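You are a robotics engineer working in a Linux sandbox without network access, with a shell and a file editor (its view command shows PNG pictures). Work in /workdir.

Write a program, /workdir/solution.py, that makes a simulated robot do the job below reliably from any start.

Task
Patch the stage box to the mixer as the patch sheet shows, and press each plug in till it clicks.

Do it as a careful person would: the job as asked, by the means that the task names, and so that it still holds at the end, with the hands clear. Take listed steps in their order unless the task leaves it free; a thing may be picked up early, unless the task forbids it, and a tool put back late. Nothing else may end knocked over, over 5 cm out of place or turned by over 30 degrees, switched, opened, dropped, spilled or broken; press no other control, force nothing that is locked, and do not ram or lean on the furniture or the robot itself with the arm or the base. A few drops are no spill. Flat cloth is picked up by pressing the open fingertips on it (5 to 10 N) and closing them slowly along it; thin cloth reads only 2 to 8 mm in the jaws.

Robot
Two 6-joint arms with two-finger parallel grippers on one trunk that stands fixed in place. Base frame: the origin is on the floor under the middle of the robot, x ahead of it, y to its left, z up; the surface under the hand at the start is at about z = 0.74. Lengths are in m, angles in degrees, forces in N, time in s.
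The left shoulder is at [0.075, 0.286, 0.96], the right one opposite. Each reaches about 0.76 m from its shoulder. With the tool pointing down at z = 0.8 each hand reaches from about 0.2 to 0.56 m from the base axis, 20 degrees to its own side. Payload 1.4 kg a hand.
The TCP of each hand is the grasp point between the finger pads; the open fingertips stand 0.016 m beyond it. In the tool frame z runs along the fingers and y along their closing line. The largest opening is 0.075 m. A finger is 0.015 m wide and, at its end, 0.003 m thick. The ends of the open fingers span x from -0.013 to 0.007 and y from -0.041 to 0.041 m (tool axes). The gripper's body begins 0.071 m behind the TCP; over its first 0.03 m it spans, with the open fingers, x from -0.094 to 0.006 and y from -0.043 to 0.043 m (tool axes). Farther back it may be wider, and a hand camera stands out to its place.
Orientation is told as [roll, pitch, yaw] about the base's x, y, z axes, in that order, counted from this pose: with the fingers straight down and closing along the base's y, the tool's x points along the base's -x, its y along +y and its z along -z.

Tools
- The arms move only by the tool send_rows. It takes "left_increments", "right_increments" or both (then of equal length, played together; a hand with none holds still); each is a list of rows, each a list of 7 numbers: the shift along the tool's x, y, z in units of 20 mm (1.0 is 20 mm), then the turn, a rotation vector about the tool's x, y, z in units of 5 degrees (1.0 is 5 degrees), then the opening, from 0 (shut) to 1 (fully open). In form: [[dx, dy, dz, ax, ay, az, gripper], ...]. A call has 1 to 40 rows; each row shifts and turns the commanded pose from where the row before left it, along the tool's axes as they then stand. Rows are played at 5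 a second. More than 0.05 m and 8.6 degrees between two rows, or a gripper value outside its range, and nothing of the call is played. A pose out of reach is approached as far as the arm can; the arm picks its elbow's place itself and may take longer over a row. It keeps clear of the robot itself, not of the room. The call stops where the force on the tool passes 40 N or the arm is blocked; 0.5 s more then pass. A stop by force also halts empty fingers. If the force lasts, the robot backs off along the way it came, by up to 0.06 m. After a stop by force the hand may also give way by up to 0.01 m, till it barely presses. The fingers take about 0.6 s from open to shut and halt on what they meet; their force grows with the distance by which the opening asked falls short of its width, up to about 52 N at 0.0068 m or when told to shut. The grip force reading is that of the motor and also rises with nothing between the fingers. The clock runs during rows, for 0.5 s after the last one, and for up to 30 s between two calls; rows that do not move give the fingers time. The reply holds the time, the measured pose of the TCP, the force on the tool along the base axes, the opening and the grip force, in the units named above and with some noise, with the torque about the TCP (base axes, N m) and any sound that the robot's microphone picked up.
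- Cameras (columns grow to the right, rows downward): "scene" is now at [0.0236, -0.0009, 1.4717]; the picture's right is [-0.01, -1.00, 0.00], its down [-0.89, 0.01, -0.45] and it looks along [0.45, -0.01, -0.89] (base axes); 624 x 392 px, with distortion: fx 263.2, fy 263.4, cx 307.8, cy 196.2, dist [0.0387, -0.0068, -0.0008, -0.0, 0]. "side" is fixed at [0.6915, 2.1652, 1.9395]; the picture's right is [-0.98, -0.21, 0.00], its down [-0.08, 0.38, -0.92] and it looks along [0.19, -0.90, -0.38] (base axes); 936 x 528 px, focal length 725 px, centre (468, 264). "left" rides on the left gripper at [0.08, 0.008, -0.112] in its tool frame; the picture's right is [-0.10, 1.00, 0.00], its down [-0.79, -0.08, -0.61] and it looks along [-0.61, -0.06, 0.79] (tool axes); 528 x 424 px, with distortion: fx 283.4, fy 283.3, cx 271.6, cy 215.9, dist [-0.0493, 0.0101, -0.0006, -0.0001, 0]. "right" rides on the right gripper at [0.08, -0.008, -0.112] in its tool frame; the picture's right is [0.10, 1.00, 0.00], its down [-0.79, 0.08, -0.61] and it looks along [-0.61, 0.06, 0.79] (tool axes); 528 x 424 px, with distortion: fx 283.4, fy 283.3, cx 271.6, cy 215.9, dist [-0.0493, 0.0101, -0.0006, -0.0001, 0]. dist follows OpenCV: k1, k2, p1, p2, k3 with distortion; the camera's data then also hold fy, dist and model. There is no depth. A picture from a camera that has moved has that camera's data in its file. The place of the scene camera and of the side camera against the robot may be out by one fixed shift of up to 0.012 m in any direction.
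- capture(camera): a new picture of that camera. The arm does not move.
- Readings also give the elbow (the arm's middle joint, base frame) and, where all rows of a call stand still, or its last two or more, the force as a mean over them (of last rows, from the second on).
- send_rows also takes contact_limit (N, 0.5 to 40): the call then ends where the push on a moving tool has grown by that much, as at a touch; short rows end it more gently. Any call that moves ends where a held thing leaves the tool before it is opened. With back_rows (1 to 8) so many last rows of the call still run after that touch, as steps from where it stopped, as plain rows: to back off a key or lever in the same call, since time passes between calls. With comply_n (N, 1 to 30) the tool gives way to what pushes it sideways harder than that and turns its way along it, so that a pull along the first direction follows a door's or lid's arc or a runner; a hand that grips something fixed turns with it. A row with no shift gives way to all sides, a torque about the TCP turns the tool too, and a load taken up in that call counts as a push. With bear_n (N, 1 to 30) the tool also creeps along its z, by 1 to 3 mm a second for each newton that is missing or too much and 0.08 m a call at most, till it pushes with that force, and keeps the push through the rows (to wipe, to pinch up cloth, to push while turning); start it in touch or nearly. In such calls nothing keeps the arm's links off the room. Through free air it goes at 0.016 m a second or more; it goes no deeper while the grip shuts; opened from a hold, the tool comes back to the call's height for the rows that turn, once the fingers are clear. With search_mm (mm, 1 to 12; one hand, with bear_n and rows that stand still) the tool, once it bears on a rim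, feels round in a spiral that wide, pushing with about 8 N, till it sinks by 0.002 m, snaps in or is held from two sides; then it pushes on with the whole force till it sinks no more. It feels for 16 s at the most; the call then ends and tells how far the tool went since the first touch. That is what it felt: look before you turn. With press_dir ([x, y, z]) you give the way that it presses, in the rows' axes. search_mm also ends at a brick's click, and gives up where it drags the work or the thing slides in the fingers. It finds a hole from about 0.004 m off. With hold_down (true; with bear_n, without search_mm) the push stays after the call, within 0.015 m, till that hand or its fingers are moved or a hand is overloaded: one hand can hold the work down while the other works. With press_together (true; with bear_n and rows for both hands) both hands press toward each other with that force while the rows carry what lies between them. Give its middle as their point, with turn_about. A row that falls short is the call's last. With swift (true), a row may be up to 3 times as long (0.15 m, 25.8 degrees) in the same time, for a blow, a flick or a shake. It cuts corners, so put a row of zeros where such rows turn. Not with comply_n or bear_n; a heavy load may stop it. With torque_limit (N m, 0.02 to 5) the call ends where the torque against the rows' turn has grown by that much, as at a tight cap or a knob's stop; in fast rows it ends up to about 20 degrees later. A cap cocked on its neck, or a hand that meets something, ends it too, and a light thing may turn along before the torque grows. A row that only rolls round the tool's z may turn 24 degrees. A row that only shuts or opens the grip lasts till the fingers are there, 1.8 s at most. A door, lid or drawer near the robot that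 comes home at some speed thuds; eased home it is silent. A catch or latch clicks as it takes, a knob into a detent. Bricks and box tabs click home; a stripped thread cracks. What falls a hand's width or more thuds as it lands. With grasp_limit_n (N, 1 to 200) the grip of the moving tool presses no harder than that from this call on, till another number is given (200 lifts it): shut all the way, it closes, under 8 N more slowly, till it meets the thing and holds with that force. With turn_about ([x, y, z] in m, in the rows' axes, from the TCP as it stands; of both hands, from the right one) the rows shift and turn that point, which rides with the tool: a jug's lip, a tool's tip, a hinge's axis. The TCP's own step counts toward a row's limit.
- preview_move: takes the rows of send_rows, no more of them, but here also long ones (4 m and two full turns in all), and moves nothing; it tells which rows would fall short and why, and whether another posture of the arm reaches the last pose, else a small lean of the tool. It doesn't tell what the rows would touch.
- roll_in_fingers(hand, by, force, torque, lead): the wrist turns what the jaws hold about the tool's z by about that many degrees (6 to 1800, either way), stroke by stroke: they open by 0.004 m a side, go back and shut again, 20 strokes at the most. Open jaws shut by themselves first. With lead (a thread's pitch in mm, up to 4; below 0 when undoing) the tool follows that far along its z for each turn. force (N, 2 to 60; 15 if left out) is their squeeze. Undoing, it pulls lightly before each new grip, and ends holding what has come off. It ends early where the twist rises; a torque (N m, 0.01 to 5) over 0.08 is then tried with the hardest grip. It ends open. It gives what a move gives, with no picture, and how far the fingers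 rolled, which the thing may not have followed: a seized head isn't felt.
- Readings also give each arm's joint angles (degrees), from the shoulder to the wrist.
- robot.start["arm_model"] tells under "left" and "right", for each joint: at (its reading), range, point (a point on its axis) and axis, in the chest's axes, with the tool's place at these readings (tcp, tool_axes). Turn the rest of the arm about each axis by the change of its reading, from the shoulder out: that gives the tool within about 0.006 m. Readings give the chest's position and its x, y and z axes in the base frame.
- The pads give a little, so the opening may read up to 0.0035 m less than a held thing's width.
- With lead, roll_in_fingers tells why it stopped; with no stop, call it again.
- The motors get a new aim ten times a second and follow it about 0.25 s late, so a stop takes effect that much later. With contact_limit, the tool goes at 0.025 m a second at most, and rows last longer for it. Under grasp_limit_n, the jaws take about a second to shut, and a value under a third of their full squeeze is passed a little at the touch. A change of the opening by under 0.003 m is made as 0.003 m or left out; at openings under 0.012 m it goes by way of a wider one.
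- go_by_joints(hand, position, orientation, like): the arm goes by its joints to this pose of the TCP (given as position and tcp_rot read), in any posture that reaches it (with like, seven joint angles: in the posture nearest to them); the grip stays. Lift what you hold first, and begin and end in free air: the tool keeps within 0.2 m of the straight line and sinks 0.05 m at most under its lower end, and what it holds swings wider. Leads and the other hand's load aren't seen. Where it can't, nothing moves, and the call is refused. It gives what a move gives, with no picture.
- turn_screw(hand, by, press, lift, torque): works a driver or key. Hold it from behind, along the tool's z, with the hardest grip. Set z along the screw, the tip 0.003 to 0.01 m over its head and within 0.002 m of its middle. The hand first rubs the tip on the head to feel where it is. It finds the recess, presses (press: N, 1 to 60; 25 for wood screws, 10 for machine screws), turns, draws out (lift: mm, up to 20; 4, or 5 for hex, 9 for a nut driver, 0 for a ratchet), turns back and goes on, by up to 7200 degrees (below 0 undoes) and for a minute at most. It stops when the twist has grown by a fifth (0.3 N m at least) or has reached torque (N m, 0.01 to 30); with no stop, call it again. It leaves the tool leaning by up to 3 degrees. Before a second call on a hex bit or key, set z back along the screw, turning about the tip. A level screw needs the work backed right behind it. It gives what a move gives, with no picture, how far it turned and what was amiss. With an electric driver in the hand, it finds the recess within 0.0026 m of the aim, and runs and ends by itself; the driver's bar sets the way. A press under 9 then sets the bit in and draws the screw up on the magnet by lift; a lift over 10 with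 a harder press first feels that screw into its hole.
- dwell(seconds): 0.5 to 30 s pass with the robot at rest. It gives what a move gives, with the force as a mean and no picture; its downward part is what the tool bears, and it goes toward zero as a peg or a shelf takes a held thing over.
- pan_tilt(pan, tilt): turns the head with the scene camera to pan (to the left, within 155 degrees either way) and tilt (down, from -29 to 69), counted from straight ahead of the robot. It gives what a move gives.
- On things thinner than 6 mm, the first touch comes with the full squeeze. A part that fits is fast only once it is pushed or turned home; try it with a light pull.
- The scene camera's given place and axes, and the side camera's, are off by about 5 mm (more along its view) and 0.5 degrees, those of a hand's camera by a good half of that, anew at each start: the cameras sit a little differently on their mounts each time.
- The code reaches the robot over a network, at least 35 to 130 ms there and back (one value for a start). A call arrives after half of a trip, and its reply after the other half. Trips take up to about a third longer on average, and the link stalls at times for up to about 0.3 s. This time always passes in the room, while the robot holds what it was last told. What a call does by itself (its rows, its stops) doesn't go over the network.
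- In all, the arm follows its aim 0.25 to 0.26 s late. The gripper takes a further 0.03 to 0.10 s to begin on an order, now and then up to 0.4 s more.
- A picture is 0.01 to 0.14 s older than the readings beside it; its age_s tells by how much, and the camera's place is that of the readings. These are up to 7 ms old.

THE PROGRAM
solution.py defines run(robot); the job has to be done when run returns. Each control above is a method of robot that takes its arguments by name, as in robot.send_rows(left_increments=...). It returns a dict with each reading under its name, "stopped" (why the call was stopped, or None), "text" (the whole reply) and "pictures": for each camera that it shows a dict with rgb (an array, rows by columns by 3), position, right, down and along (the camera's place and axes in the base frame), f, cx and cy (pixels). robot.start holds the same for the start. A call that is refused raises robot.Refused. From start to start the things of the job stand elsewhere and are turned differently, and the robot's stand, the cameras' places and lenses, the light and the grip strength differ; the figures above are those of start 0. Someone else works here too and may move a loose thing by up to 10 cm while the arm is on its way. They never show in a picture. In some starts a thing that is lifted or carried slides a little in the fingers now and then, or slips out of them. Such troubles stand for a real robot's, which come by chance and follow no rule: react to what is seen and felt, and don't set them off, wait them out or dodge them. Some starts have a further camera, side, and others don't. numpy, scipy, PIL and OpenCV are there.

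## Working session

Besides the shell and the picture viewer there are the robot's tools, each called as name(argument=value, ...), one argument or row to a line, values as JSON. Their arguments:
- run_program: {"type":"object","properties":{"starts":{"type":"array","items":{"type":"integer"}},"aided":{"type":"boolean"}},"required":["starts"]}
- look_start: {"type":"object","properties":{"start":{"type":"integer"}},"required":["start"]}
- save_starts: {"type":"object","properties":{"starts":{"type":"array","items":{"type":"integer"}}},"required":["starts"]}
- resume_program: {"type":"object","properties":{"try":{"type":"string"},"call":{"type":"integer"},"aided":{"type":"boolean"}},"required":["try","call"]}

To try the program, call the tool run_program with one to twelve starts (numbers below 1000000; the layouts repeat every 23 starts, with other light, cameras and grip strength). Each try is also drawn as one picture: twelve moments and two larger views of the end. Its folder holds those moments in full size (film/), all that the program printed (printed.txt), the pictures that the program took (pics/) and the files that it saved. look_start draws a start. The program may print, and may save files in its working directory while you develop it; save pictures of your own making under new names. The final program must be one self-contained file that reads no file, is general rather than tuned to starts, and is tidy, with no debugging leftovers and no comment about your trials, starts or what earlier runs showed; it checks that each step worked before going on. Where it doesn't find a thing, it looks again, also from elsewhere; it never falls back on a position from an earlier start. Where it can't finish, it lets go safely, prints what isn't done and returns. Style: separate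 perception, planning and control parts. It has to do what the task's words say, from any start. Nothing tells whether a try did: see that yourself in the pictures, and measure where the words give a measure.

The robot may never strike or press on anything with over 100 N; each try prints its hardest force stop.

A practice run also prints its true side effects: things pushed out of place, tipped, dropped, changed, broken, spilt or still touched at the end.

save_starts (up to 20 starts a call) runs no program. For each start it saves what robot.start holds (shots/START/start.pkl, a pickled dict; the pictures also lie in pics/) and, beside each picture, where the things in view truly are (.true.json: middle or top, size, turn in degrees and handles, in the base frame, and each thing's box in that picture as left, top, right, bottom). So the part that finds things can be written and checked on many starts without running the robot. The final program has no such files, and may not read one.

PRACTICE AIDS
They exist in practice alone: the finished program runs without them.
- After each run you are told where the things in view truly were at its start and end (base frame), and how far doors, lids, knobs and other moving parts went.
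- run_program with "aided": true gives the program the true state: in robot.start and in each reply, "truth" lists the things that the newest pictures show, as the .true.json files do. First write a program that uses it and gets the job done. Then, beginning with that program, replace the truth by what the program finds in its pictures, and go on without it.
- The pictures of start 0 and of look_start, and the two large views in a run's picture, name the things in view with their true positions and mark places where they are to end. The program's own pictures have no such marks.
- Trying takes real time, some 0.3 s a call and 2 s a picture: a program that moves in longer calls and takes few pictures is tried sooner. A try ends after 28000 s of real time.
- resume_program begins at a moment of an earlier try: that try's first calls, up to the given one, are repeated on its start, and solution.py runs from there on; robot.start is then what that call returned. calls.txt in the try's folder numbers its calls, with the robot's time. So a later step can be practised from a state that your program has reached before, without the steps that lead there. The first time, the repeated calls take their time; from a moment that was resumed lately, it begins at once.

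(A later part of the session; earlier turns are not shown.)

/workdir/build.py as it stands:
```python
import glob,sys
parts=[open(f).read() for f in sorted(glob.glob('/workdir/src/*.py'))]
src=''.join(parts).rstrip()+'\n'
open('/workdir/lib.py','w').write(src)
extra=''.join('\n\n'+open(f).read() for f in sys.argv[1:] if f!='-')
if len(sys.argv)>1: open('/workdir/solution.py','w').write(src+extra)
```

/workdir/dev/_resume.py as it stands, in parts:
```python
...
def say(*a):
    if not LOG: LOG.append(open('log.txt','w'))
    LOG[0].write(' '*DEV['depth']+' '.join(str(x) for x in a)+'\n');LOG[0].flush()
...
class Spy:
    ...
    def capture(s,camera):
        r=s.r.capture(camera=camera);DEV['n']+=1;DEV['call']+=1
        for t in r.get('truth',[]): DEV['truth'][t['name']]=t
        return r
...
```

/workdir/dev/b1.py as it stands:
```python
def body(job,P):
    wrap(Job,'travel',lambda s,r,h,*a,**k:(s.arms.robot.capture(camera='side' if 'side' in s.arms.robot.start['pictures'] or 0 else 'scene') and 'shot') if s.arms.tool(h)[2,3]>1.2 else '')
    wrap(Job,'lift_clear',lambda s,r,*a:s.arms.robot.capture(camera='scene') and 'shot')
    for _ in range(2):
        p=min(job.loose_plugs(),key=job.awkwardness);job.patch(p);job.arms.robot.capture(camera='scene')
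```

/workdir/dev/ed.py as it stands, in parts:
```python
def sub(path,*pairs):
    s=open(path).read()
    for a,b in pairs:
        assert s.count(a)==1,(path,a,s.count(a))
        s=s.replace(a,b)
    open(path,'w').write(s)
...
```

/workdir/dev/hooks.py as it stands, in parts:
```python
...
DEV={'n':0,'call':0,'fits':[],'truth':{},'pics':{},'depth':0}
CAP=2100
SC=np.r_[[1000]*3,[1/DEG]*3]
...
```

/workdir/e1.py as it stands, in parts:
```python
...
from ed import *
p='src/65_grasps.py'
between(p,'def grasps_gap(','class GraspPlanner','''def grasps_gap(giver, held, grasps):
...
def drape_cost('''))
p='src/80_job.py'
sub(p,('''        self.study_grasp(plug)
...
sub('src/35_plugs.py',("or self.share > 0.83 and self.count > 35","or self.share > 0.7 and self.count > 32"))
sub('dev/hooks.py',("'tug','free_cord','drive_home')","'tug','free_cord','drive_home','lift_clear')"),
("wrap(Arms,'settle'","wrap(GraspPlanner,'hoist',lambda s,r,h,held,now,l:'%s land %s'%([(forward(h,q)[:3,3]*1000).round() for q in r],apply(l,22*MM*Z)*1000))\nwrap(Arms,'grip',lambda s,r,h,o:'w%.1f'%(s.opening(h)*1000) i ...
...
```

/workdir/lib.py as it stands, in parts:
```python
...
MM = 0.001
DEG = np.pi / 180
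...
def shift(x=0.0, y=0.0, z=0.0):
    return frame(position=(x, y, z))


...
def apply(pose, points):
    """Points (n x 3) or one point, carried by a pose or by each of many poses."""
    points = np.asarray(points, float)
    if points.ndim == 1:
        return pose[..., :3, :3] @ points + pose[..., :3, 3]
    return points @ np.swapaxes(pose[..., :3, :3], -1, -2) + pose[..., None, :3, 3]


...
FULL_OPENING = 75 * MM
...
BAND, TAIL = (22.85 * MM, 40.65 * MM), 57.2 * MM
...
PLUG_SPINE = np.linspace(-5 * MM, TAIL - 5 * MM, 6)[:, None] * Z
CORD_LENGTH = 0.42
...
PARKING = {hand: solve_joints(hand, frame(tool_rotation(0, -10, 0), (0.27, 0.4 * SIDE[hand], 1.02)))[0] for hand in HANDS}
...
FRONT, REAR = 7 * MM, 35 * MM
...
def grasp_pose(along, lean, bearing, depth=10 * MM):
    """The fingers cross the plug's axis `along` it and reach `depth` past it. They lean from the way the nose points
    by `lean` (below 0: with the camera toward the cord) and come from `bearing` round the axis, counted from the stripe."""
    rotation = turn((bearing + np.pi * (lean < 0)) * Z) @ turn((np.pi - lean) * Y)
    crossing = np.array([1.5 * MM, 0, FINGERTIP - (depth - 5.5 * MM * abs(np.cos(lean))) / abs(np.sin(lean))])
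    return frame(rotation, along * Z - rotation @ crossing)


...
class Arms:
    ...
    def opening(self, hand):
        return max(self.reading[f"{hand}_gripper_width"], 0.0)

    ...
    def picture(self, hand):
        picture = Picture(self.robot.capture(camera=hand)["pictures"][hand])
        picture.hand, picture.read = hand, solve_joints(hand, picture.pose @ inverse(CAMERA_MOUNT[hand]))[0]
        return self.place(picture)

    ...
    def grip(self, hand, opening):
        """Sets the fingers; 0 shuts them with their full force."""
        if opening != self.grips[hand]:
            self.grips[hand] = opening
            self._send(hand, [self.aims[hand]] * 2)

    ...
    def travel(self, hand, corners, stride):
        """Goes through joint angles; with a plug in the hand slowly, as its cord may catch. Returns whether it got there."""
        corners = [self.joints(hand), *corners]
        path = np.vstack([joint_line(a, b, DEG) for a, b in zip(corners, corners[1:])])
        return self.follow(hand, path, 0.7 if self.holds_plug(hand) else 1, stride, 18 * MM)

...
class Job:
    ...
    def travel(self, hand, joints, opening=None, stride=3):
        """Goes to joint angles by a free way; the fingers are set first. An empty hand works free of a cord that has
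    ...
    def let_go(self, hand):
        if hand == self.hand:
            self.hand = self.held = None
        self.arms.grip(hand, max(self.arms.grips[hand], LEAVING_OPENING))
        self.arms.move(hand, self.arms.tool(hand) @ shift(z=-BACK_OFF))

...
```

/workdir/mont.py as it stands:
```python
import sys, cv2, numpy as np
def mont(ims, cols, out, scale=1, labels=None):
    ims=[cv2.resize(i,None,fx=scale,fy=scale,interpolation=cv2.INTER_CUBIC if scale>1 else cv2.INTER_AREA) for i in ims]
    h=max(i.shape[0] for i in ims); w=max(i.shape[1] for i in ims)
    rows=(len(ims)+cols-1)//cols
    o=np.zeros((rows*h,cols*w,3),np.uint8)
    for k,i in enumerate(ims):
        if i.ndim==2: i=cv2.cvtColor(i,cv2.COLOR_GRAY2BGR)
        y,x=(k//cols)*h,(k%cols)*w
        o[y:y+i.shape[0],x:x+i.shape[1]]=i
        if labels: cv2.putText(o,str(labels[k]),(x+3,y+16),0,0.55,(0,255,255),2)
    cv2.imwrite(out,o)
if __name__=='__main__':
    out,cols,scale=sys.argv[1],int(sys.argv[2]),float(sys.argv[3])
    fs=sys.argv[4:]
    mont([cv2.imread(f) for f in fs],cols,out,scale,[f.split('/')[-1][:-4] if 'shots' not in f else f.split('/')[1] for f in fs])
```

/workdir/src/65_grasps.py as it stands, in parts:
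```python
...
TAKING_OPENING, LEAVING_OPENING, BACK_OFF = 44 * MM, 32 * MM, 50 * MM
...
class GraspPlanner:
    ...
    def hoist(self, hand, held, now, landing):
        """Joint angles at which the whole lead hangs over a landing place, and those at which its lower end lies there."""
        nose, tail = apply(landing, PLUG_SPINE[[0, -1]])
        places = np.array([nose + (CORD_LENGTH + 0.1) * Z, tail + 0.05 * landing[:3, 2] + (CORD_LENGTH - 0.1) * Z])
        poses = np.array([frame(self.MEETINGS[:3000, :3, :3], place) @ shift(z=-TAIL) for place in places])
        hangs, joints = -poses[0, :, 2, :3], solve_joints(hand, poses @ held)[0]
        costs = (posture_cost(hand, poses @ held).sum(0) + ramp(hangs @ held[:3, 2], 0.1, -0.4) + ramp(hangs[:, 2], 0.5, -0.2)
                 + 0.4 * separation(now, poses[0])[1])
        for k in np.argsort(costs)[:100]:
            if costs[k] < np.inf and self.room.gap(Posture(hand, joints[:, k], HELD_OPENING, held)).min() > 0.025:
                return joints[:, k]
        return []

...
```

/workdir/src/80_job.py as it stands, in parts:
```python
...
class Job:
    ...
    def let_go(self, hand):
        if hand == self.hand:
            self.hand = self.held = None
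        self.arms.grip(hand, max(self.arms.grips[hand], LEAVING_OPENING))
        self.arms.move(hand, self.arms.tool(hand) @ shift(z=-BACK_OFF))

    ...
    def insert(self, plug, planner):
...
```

```bash
cd /workdir && python3 - <<'EOF'
import sys; sys.path.insert(0,'dev')
from ed import *
sub('src/80_job.py',
("""        self.arms.grip(hand, max(self.arms.grips[hand], LEAVING_OPENING))
""","""        shut_on = self.arms.opening(hand) if self.arms.grips[hand] == 0 else 0
        self.arms.grip(hand, max(self.arms.grips[hand], np.clip(shut_on + 13 * MM, LEAVING_OPENING, FULL_OPENING)))
"""))
sub('src/65_grasps.py',("place) @ shift(z=-TAIL) for place","place) @ shift(z=-TAIL - 0.04) for place"))
EOF
sed -n 1,40p runs/029_start58/log.txt | cut -c1-220; python3 mkresume.py 026_start58 51 dev/b1.py
```

```text
> pick orange female plug call0 t377 cpu1
 > locate orange female plug call0 t377 cpu1
   found orange male fr0.70 s0.95 n77 sc3.8 st1 [369.2 150.6 747.6] [ 0.7 -0.7  0. ]
   found orange female fr0.32 s1.00 n92 sc3.8 st1 [405.2 188.7 749.7] [ 0.7 -0.7 -0. ]
   found blue male fr0.67 s0.88 n47 sc3.5 st0 [360.4  13.4 750.8] [ 1.  -0.2  0. ]
  scan pic1 om[385 135 748] of[420 172 749] bm[382   9 751]
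  pic1 mixer share 0.00 n0/0 [0. 0. 0. 0. 0. 0.]
  pic1 stage box share 0.87 n97/112 [-4.2  2.4 -4.   0.4  0.7 -0.3]
 picks ['1.9 left N7 b114 f24 o38', '2.1 left N6 b125 f24 o38']
 pic2 left fit orange female share 0.96 n87 sc2.2 fr0.26 st1 [-3.4 -0.1  1.   0.2 -0.5  0.2] 
 settle [-0.3  0.3  0.2 -0.2 -0.3 -0. ]
 pic3 left fit orange female share 0.94 n80 sc2.2 fr0.28 st1 [ 0.3  0.3 -0.1 -0.1  0.3 -0.6] 
 settle [-0.   0.1 -0.3 -0.1  0.1 -0.1]
 pic4 left fit orange female share 0.98 n59 sc1.8 fr0.16 st1 [ 0.9  1.9  1.2  0.3 -0.4 -4.1] 
 study_grasp left N7 b114 f29 w18.1
 > lift_clear orange female plug call17 t405 cpu11
  hoist [array([ 440.,  156., 1296.]), array([ 446.,   49., 1096.])] land [476.7  94.6 751.4]
  travel shot
 lift_clear shot
> hand_over orange female plug call32 t423 cpu11
 next_hand_over R34 b32 f15 at [373. 120. 981.] gap 7
 pic7 left fit orange female share 0.90 n53 sc1.2 fr0.14 st1 [ 0.6  0.3  0.9  0.4 -0.8 -1. ] 
 study_grasp left N6 b113 f30 w18.1
 pic8 right fit orange female share 0.83 n63 sc3.8 fr0.12 st1 [ 0.9 -1.9  1.4  0.2  1.2 -0.2] 
 settle [ 0.2  2.3 -1.3 -0.3  0.   0. ]
 pic9 right fit orange female share 0.89 n68 sc3.8 fr0.12 st1 [-0.   0.4  1.   0.2 -0.4 -0.1] 
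 settle [ 0.8 -0.5  1.  -0.1  0.   0.1]
 grip w30.8
!! orange female plug: the right hand missed the orange female plug
> recover orange female plug call50 t446 cpu14
 follow FAILED lag [-11.4  11.6   3.3   1.9   0.9   2.2] right miss [ 3.2  3.8 32.3 -0.4  0.3 -0.4] goal [ 403.3   45.1 1015.4] q [26.7 35.5 73.2 48.8 38.8 76.5] now [30.2 36.8 75.2 40.9 39.7 81.7]
 follow FAILED lag [-15.5  13.8   3.4   1.5   1.1   2.8] right miss [-123.1  469.9   37.   -46.1   37.7   39.6] goal [ 270. -400. 1020.] q [-23.5  -6.9 100.9  74.6  87.1 -22.1] now [29.8 36.  75.8 41.1 39.3 81.3]
 > give_way ('right',) call57 t454 cpu14
  follow FAILED lag [-11.2  14.3  -1.    2.4   0.9   3.1] right miss [ 38.9  -8.7  -8.8 -10.4  -1.4  19.7] goal [ 421.5   56.2 1019.6] q [29.2 48.1 42.7 70.2 49.4 59.4] now [30.3 23.  86.3 36.9 48.1 89.8]
 follow FAILED lag [-15.   16.   -1.3   1.1   1.    3.3] right miss [-113.1  454.8   -0.3  -44.9   30.5   46.5] goal [ 270. -400. 1020.] q [-23.5  -6.9 100.9  74.6  87.1 -22.1] now [30.5 22.8 86.  37.3 47.6 89.8]
 > give_way ('right',) call65 t463 cpu15
  follow FAILED lag [-11.    6.1 -16.1  -1.6   4.1   1. ] right miss [ -1.1 -21.   21.9   3.5  -3.5  11.9] goal [ 397.2   47.9 1086.5] q [26.9 37.7 55.7 60.7 32.  58.1] now [28.9 33.2 67.6 53.4 37.5 70.9]
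 follow FAILED lag [-14.2  11.8  -4.1   0.7   1.4   2.7] right miss [-118.6  454.4  -18.3  -49.    35.7   31.3] goal [ 270. -400. 1020.] q [-23.5  -6.9 100.9  74.6  87.1 -22.1] now [28.8 33.2 67.8 54.2 37.1 70.6]
 > give_way ('right',) call74 t472 cpu16
  follow FAILED lag [-15.8  11.3  -3.3   0.7   3.1   2.6] right miss [31.   5.7 14.1  3.6  9.6  9. ] goal [ 409.2   30.4 1050. ] q [25.9 26.1 78.4 39.5 44.  64.5] now [28.8 31.  71.4 50.  38.2 68.7]
```

```bash
cd /workdir && sed -n '245,252p;292,304p' runs/029_start58/calls.txt | cut -c1-200; ls runs/029_start58/pics | head -20
```

```text
245 369.5 s send_rows
246 371.1 s send_rows
247 372.2 s send_rows
248 373.2 s send_rows
249 376.8 s send_rows
250 378.3 s send_rows
251 380.9 s send_rows
252 382.3 s send_rows
292 439.3 s send_rows
293 440.3 s send_rows
294 440.4 s capture
295 441.9 s send_rows
296 442.9 s send_rows
297 443.0 s capture
298 444.4 s send_rows
299 445.9 s send_rows
300 447.1 s send_rows
301 448.6 s send_rows
302 450.6 s send_rows
303 451.4 s go_by_joints
304 452.5 s send_rows
292_left.json
292_left.png
298_left.json
298_left.png
301_left.json
301_left.png
306_left.json
306_left.png
317_scene.json
317_scene.png
322_scene.json
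322_scene.png
327_left.json
327_left.png
335_right.json
335_right.png
338_right.json
338_right.png
636_scene.json
636_scene.png
```

```bash
cd /workdir && cat > dev/b2.py <<'EOF'
def body(job,P):
    job.arms.grips['right']=0;job.hand='left';job.held=grasp_pose(FRONT,113*DEG,30*DEG)
    say('w',job.arms.opening('right'))
    job.arms.picture('right');job.arms.picture('left');job.arms.robot.capture(camera='scene')
    job.let_go('right');say('w',job.arms.opening('right'))
    job.arms.picture('right');job.arms.picture('left');job.arms.robot.capture(camera='scene')
    job.travel('right',PARKING['right'],stride=1)
    job.arms.picture('left');job.arms.robot.capture(camera='scene')
EOF
python3 mkresume.py 026_start58 51 dev/b2.py
```

```text
(no output)
```

resume_program(
  try="029_start58",
  call=299,
)

```text
start 58: the program ran to its end; ended at 466 s after 26 calls; force stops 0; side effects: patch orange lead female is still touched; picture: runs/031_start58/film.png
truly, at the start (base frame, m): red lead middle [0.542, -0.479, 0.744]; red female plug middle [0.398, -0.475, 0.75], turned 93.0 degrees; red male plug middle [0.403, -0.525, 0.75], turned -60.0 degrees; blue lead middle [0.529, 0.032, 0.745]; blue female plug middle [0.374, 0.061, 0.75], turned 78.0 degrees; blue male plug middle [0.401, 0.017, 0.75], turned 66.0 degrees; yellow lead middle [0.407, 0.329, 0.744]; yellow female plug middle [0.27, 0.281, 0.75], turned 102.0 degrees; yellow male plug middle [0.294, 0.237, 0.75], turned -52.0 degrees; green lead middle [0.385, -0.356, 0.744]; green female plug middle [0.242, -0.374, 0.75], turned -69.0 degrees; green male plug middle [0.255, -0.422, 0.75], turned -60.0 degrees; orange lead middle [0.544, 0.083, 0.745]; orange female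 plug middle [0.433, 0.169, 0.75], turned -117.0 degrees; orange male plug middle [0.404, 0.134, 0.75], turned 68.0 degrees; six channel mixer middle [0.329, -0.159, 0.77], turned -85.0 degrees
truly, at the end (base frame, m): red lead middle [0.542, -0.479, 0.744]; red female plug middle [0.398, -0.475, 0.75], turned 93.0 degrees; red male plug middle [0.403, -0.525, 0.75], turned -60.0 degrees; blue lead middle [0.592, -0.053, 0.814]; blue female plug middle [0.508, -0.094, 0.817], turned 1.0 degrees; blue male plug middle [0.471, 0.021, 0.75], turned 56.0 degrees; yellow lead middle [0.407, 0.329, 0.744]; yellow female plug middle [0.27, 0.281, 0.75], turned 102.0 degrees; yellow male plug middle [0.294, 0.237, 0.75], turned -52.0 degrees; green lead middle [0.472, -0.338, 0.789]; green female plug middle [0.508, -0.226, 0.817], turned -1.0 degrees; green male plug middle [0.276, -0.42, 0.75], turned 112.0 degrees; orange lead middle [0.502, -0.053, 0.899]; orange female plug middle [0.396, 0.099, 0.98], turned 4.0 degrees; orange male plug middle [0.601, -0.012, 0.753], turned -49.0 degrees; six channel mixer middle [0.329, -0.159, 0.77], turned -85.0 degrees
SEATED 2
```

```bash
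cd /workdir && cat runs/031_start58/log.txt | cut -c1-220; ls runs/031_start58/pics; python3 - <<'EOF'
import cv2,glob,numpy as np
fs=sorted(glob.glob('runs/031_start58/pics/*.png'))
ims=[cv2.resize(cv2.imread(f),(528,400)) for f in fs]
while len(ims)%3: ims.append(ims[0]*0)
cv2.imwrite('v/a.png',np.vstack([np.hstack(ims[i:i+3]) for i in range(0,len(ims),3)]))
EOF
```

```text
w 0.0308
w 0.0438
!! SEATED 2
344_right.json
344_right.png
345_left.json
345_left.png
346_scene.json
346_scene.png
349_right.json
349_right.png
350_left.json
350_left.png
351_scene.json
351_scene.png
368_left.json
368_left.png
369_scene.json
369_scene.png
```

View /workdir/v/a.png

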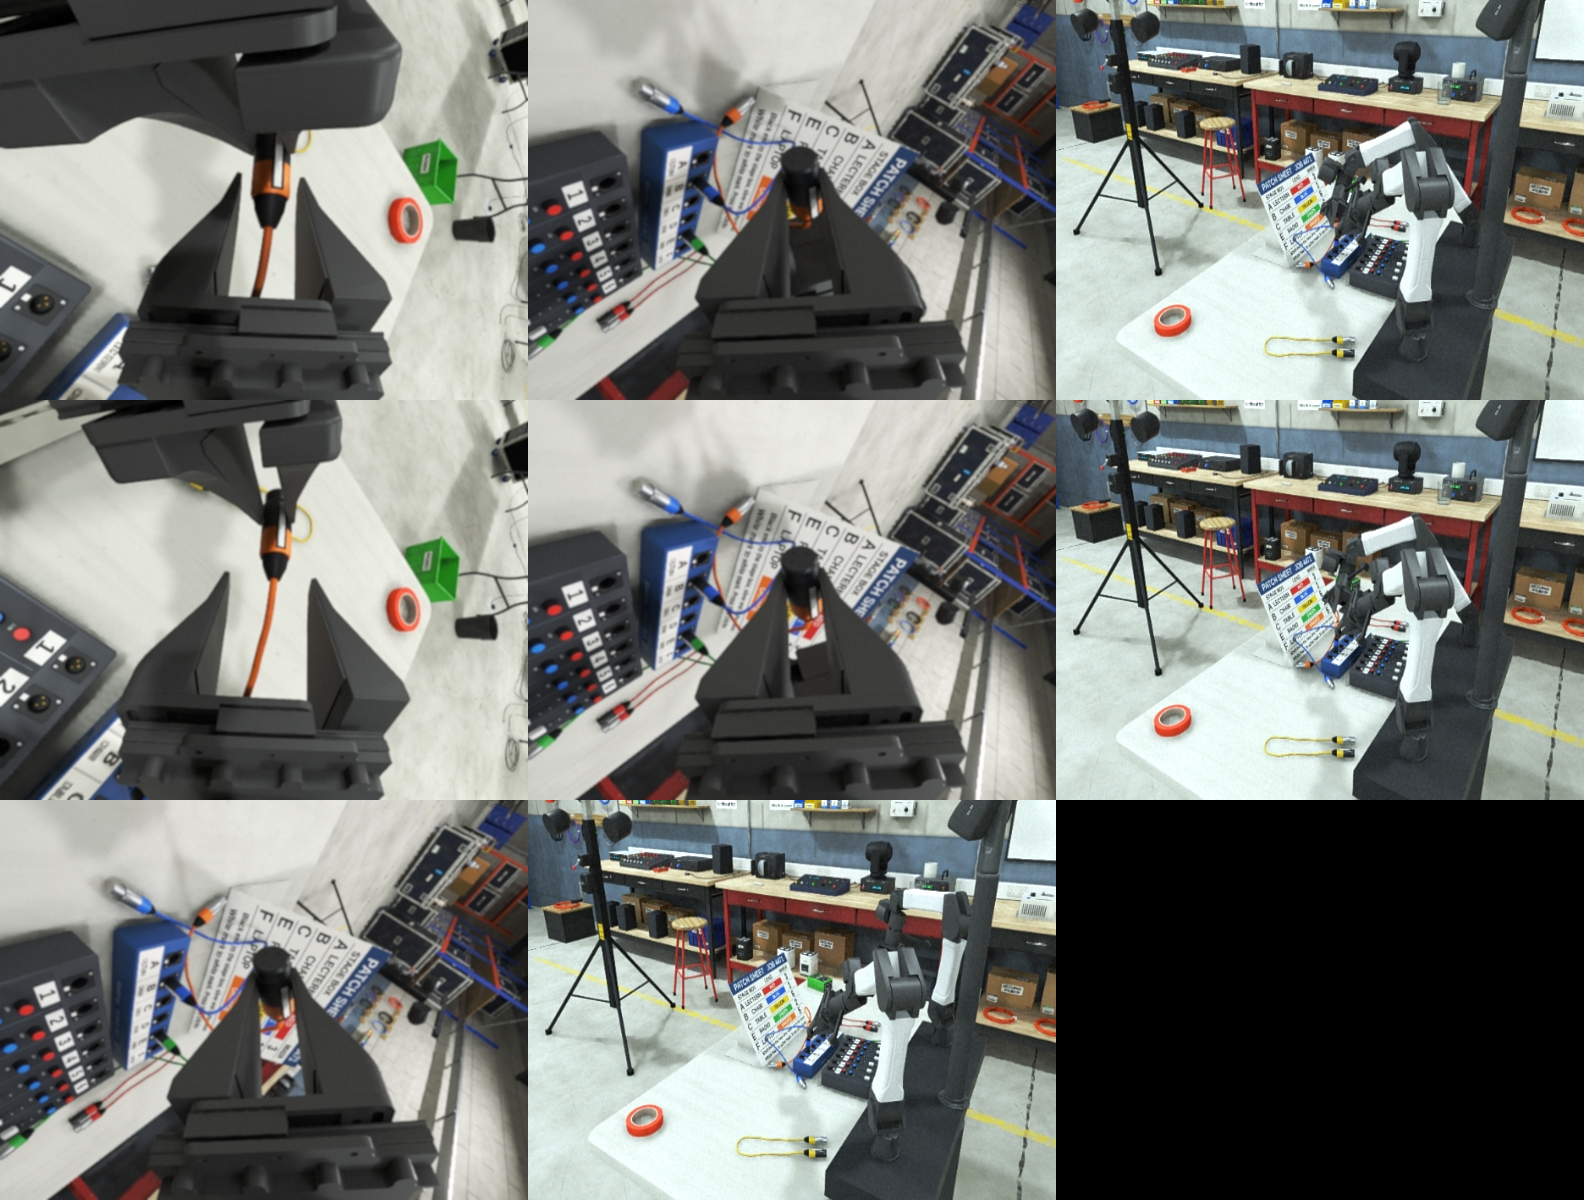

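```bash
cd /workdir && cat scenes.py; python3 - <<'EOF'
import cv2,glob,numpy as np
fs=['runs/029_start58/pics/%s.png'%n for n in ('317_scene','322_scene')]+['runs/031_start58/pics/346_scene.png']
ims=[cv2.resize(cv2.imread(f)[100:450,280:640],None,fx=1.5,fy=1.5,interpolation=cv2.INTER_CUBIC) for f in fs]
a=np.hstack(ims)
fs=['runs/029_start58/pics/%s.png'%n for n in ('327_left','335_right','338_right')]
b=np.hstack([cv2.resize(cv2.imread(f),(540,430)) for f in fs])
cv2.imwrite('v/a.png',np.vstack([a,b]))
EOF
```

```text
import sys,glob,cv2
from mont import mont
fs=[f for r in sys.argv[1:] for f in sorted(glob.glob('runs/%s*/pics/*scene.png'%r)) if '/000' not in f];print(len(fs))
mont([cv2.resize(cv2.imread(f)[40:270,160:460],None,fx=1.33,fy=1.33,interpolation=cv2.INTER_CUBIC) for f in fs],4,'v/a.png',1,[f[5:8]+f[-13:] for f in fs])Traceback (most recent call last):
  File "<stdin>", line 7, in <module>
    return _nx.concatenate(arrs, 0, dtype=dtype, casting=casting)
           ~~~~~~~~~~~~~~~^^^^^^^^^^^^^^^^^^^^^^^^^^^^^^^^^^^^^^^
ValueError: all the input array dimensions except for the concatenation axis must match exactly, but along dimension 1, the array at index 0 has size 1548 and the array at index 1 has size 1620
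```

View /workdir/v/a.png

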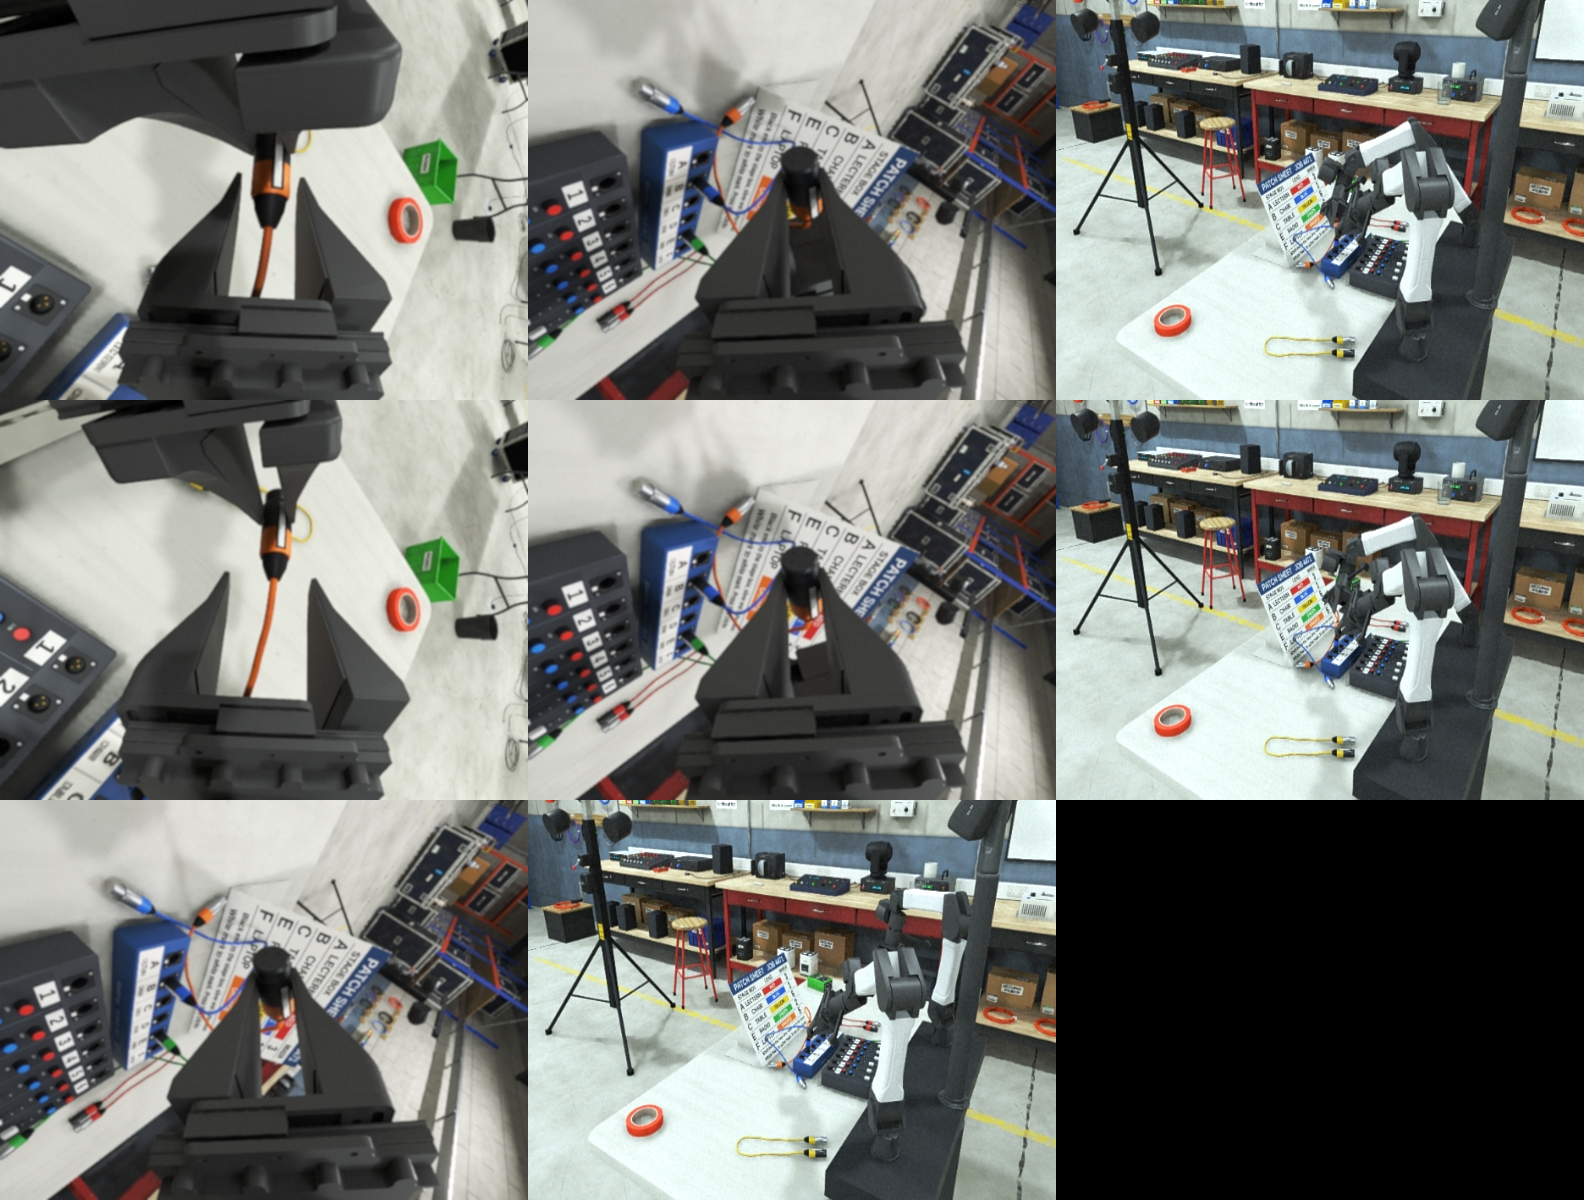

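```bash
cd /workdir && python3 - <<'EOF'
import cv2,glob,numpy as np
fs=['runs/029_start58/pics/%s.png'%n for n in ('317_scene','322_scene')]
ims=[cv2.resize(cv2.imread(f)[20:260,160:460],(528,424),interpolation=cv2.INTER_CUBIC) for f in fs]
ims+=[cv2.imread('runs/029_start58/pics/327_left.png')]
cv2.imwrite('v/a.png',np.hstack(ims))
EOF
```

```text
(no output)
```

View /workdir/v/a.png

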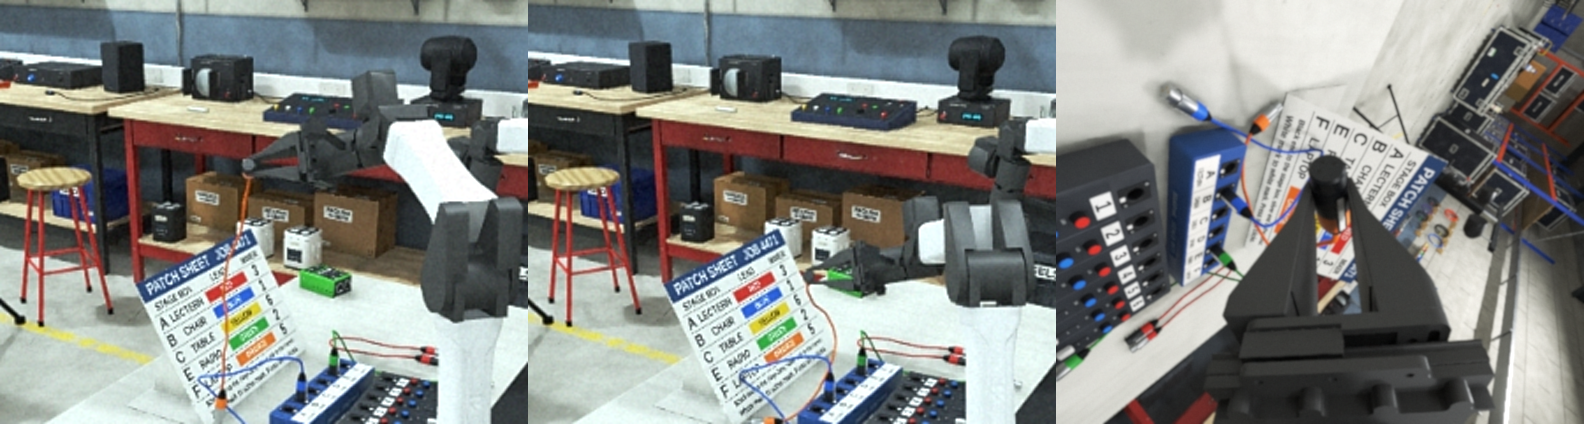

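```bash
cd /workdir && python3 - <<'EOF'
import sys; sys.path.insert(0,'dev')
from ed import *
sub('src/65_grasps.py',("""        nose, tail = apply(landing, PLUG_SPINE[[0, -1]])
        places = np.array([nose + (CORD_LENGTH + 0.1) * Z, tail + 0.05 * landing[:3, 2] + (CORD_LENGTH - 0.1) * Z])
""","""        places = apply(landing, np.outer((-0.06, TAIL + 0.03), Z)) + np.outer((CORD_LENGTH + 0.1, CORD_LENGTH - 0.1), Z)
"""))
sub('dev/hooks.py',("CAP=2100","CAP=2300"))
EOF
grep -n "PLUG_SPINE =\|^TAIL\|TAIL =\|CORD_LENGTH =" src/*; timeout 500 python3 t60.py 0 3 7 2>&1 | tail -30 | cut -c1-200
```

```text
src/35_plugs.py:11:BAND, TAIL = (22.85 * MM, 40.65 * MM), 57.2 * MM
src/60_space.py:11:PLUG_SPINE = np.linspace(-5 * MM, TAIL - 5 * MM, 6)[:, None] * Z
src/60_space.py:12:CORD_LENGTH = 0.42
278 56
 0 x0.39 | bF 2.2 H1 | gF 4.4 H2 | oFL[-4 23]t-0.1 r95 v1 4.9 H1 | oM 1.8 H1 | yFL[-6 28]t-0.3 r97 v1 5.2 H2 | rFL[ -6 -25]t-0.5 r83 v1 2.5 H1 | rM 1.7 H1 | yM 2.0 H1 | gM 3.5 H2 | bM 2.5 H1 65s
 3 x0.46 | bF 2.0 H1 | gF 3.4 H2 | oFL[-6 25]t-0.2 r80 v1 2.8 H1 | oM 1.6 H1 | yFL[-12  28]t-0.2 r80 v1 2.8 H1 | rFL[ -4 -25]t-0.3 r95 v1 3.9 H1 | rM 1.6 H1 | yM 2.0 H1 | gM 1.9 H1 | bM 2.2 H1 52s
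 7 x0.45 | bF 2.0 H1 | gF 3.8 H2 | oFL[-8 25]t-0.3 r89 v1 2.0 H1 | oM 1.6 H1 | yFL[-12  26]t-0.3 r114 v1 5.1 H1 | rFL[-10 -23]t-0.3 r88 v1 3.4 H1 | rM 1.8 H1 | yM 1.9 H1 | gM 2.7 H1 | bM 2.7 H1 36s
```

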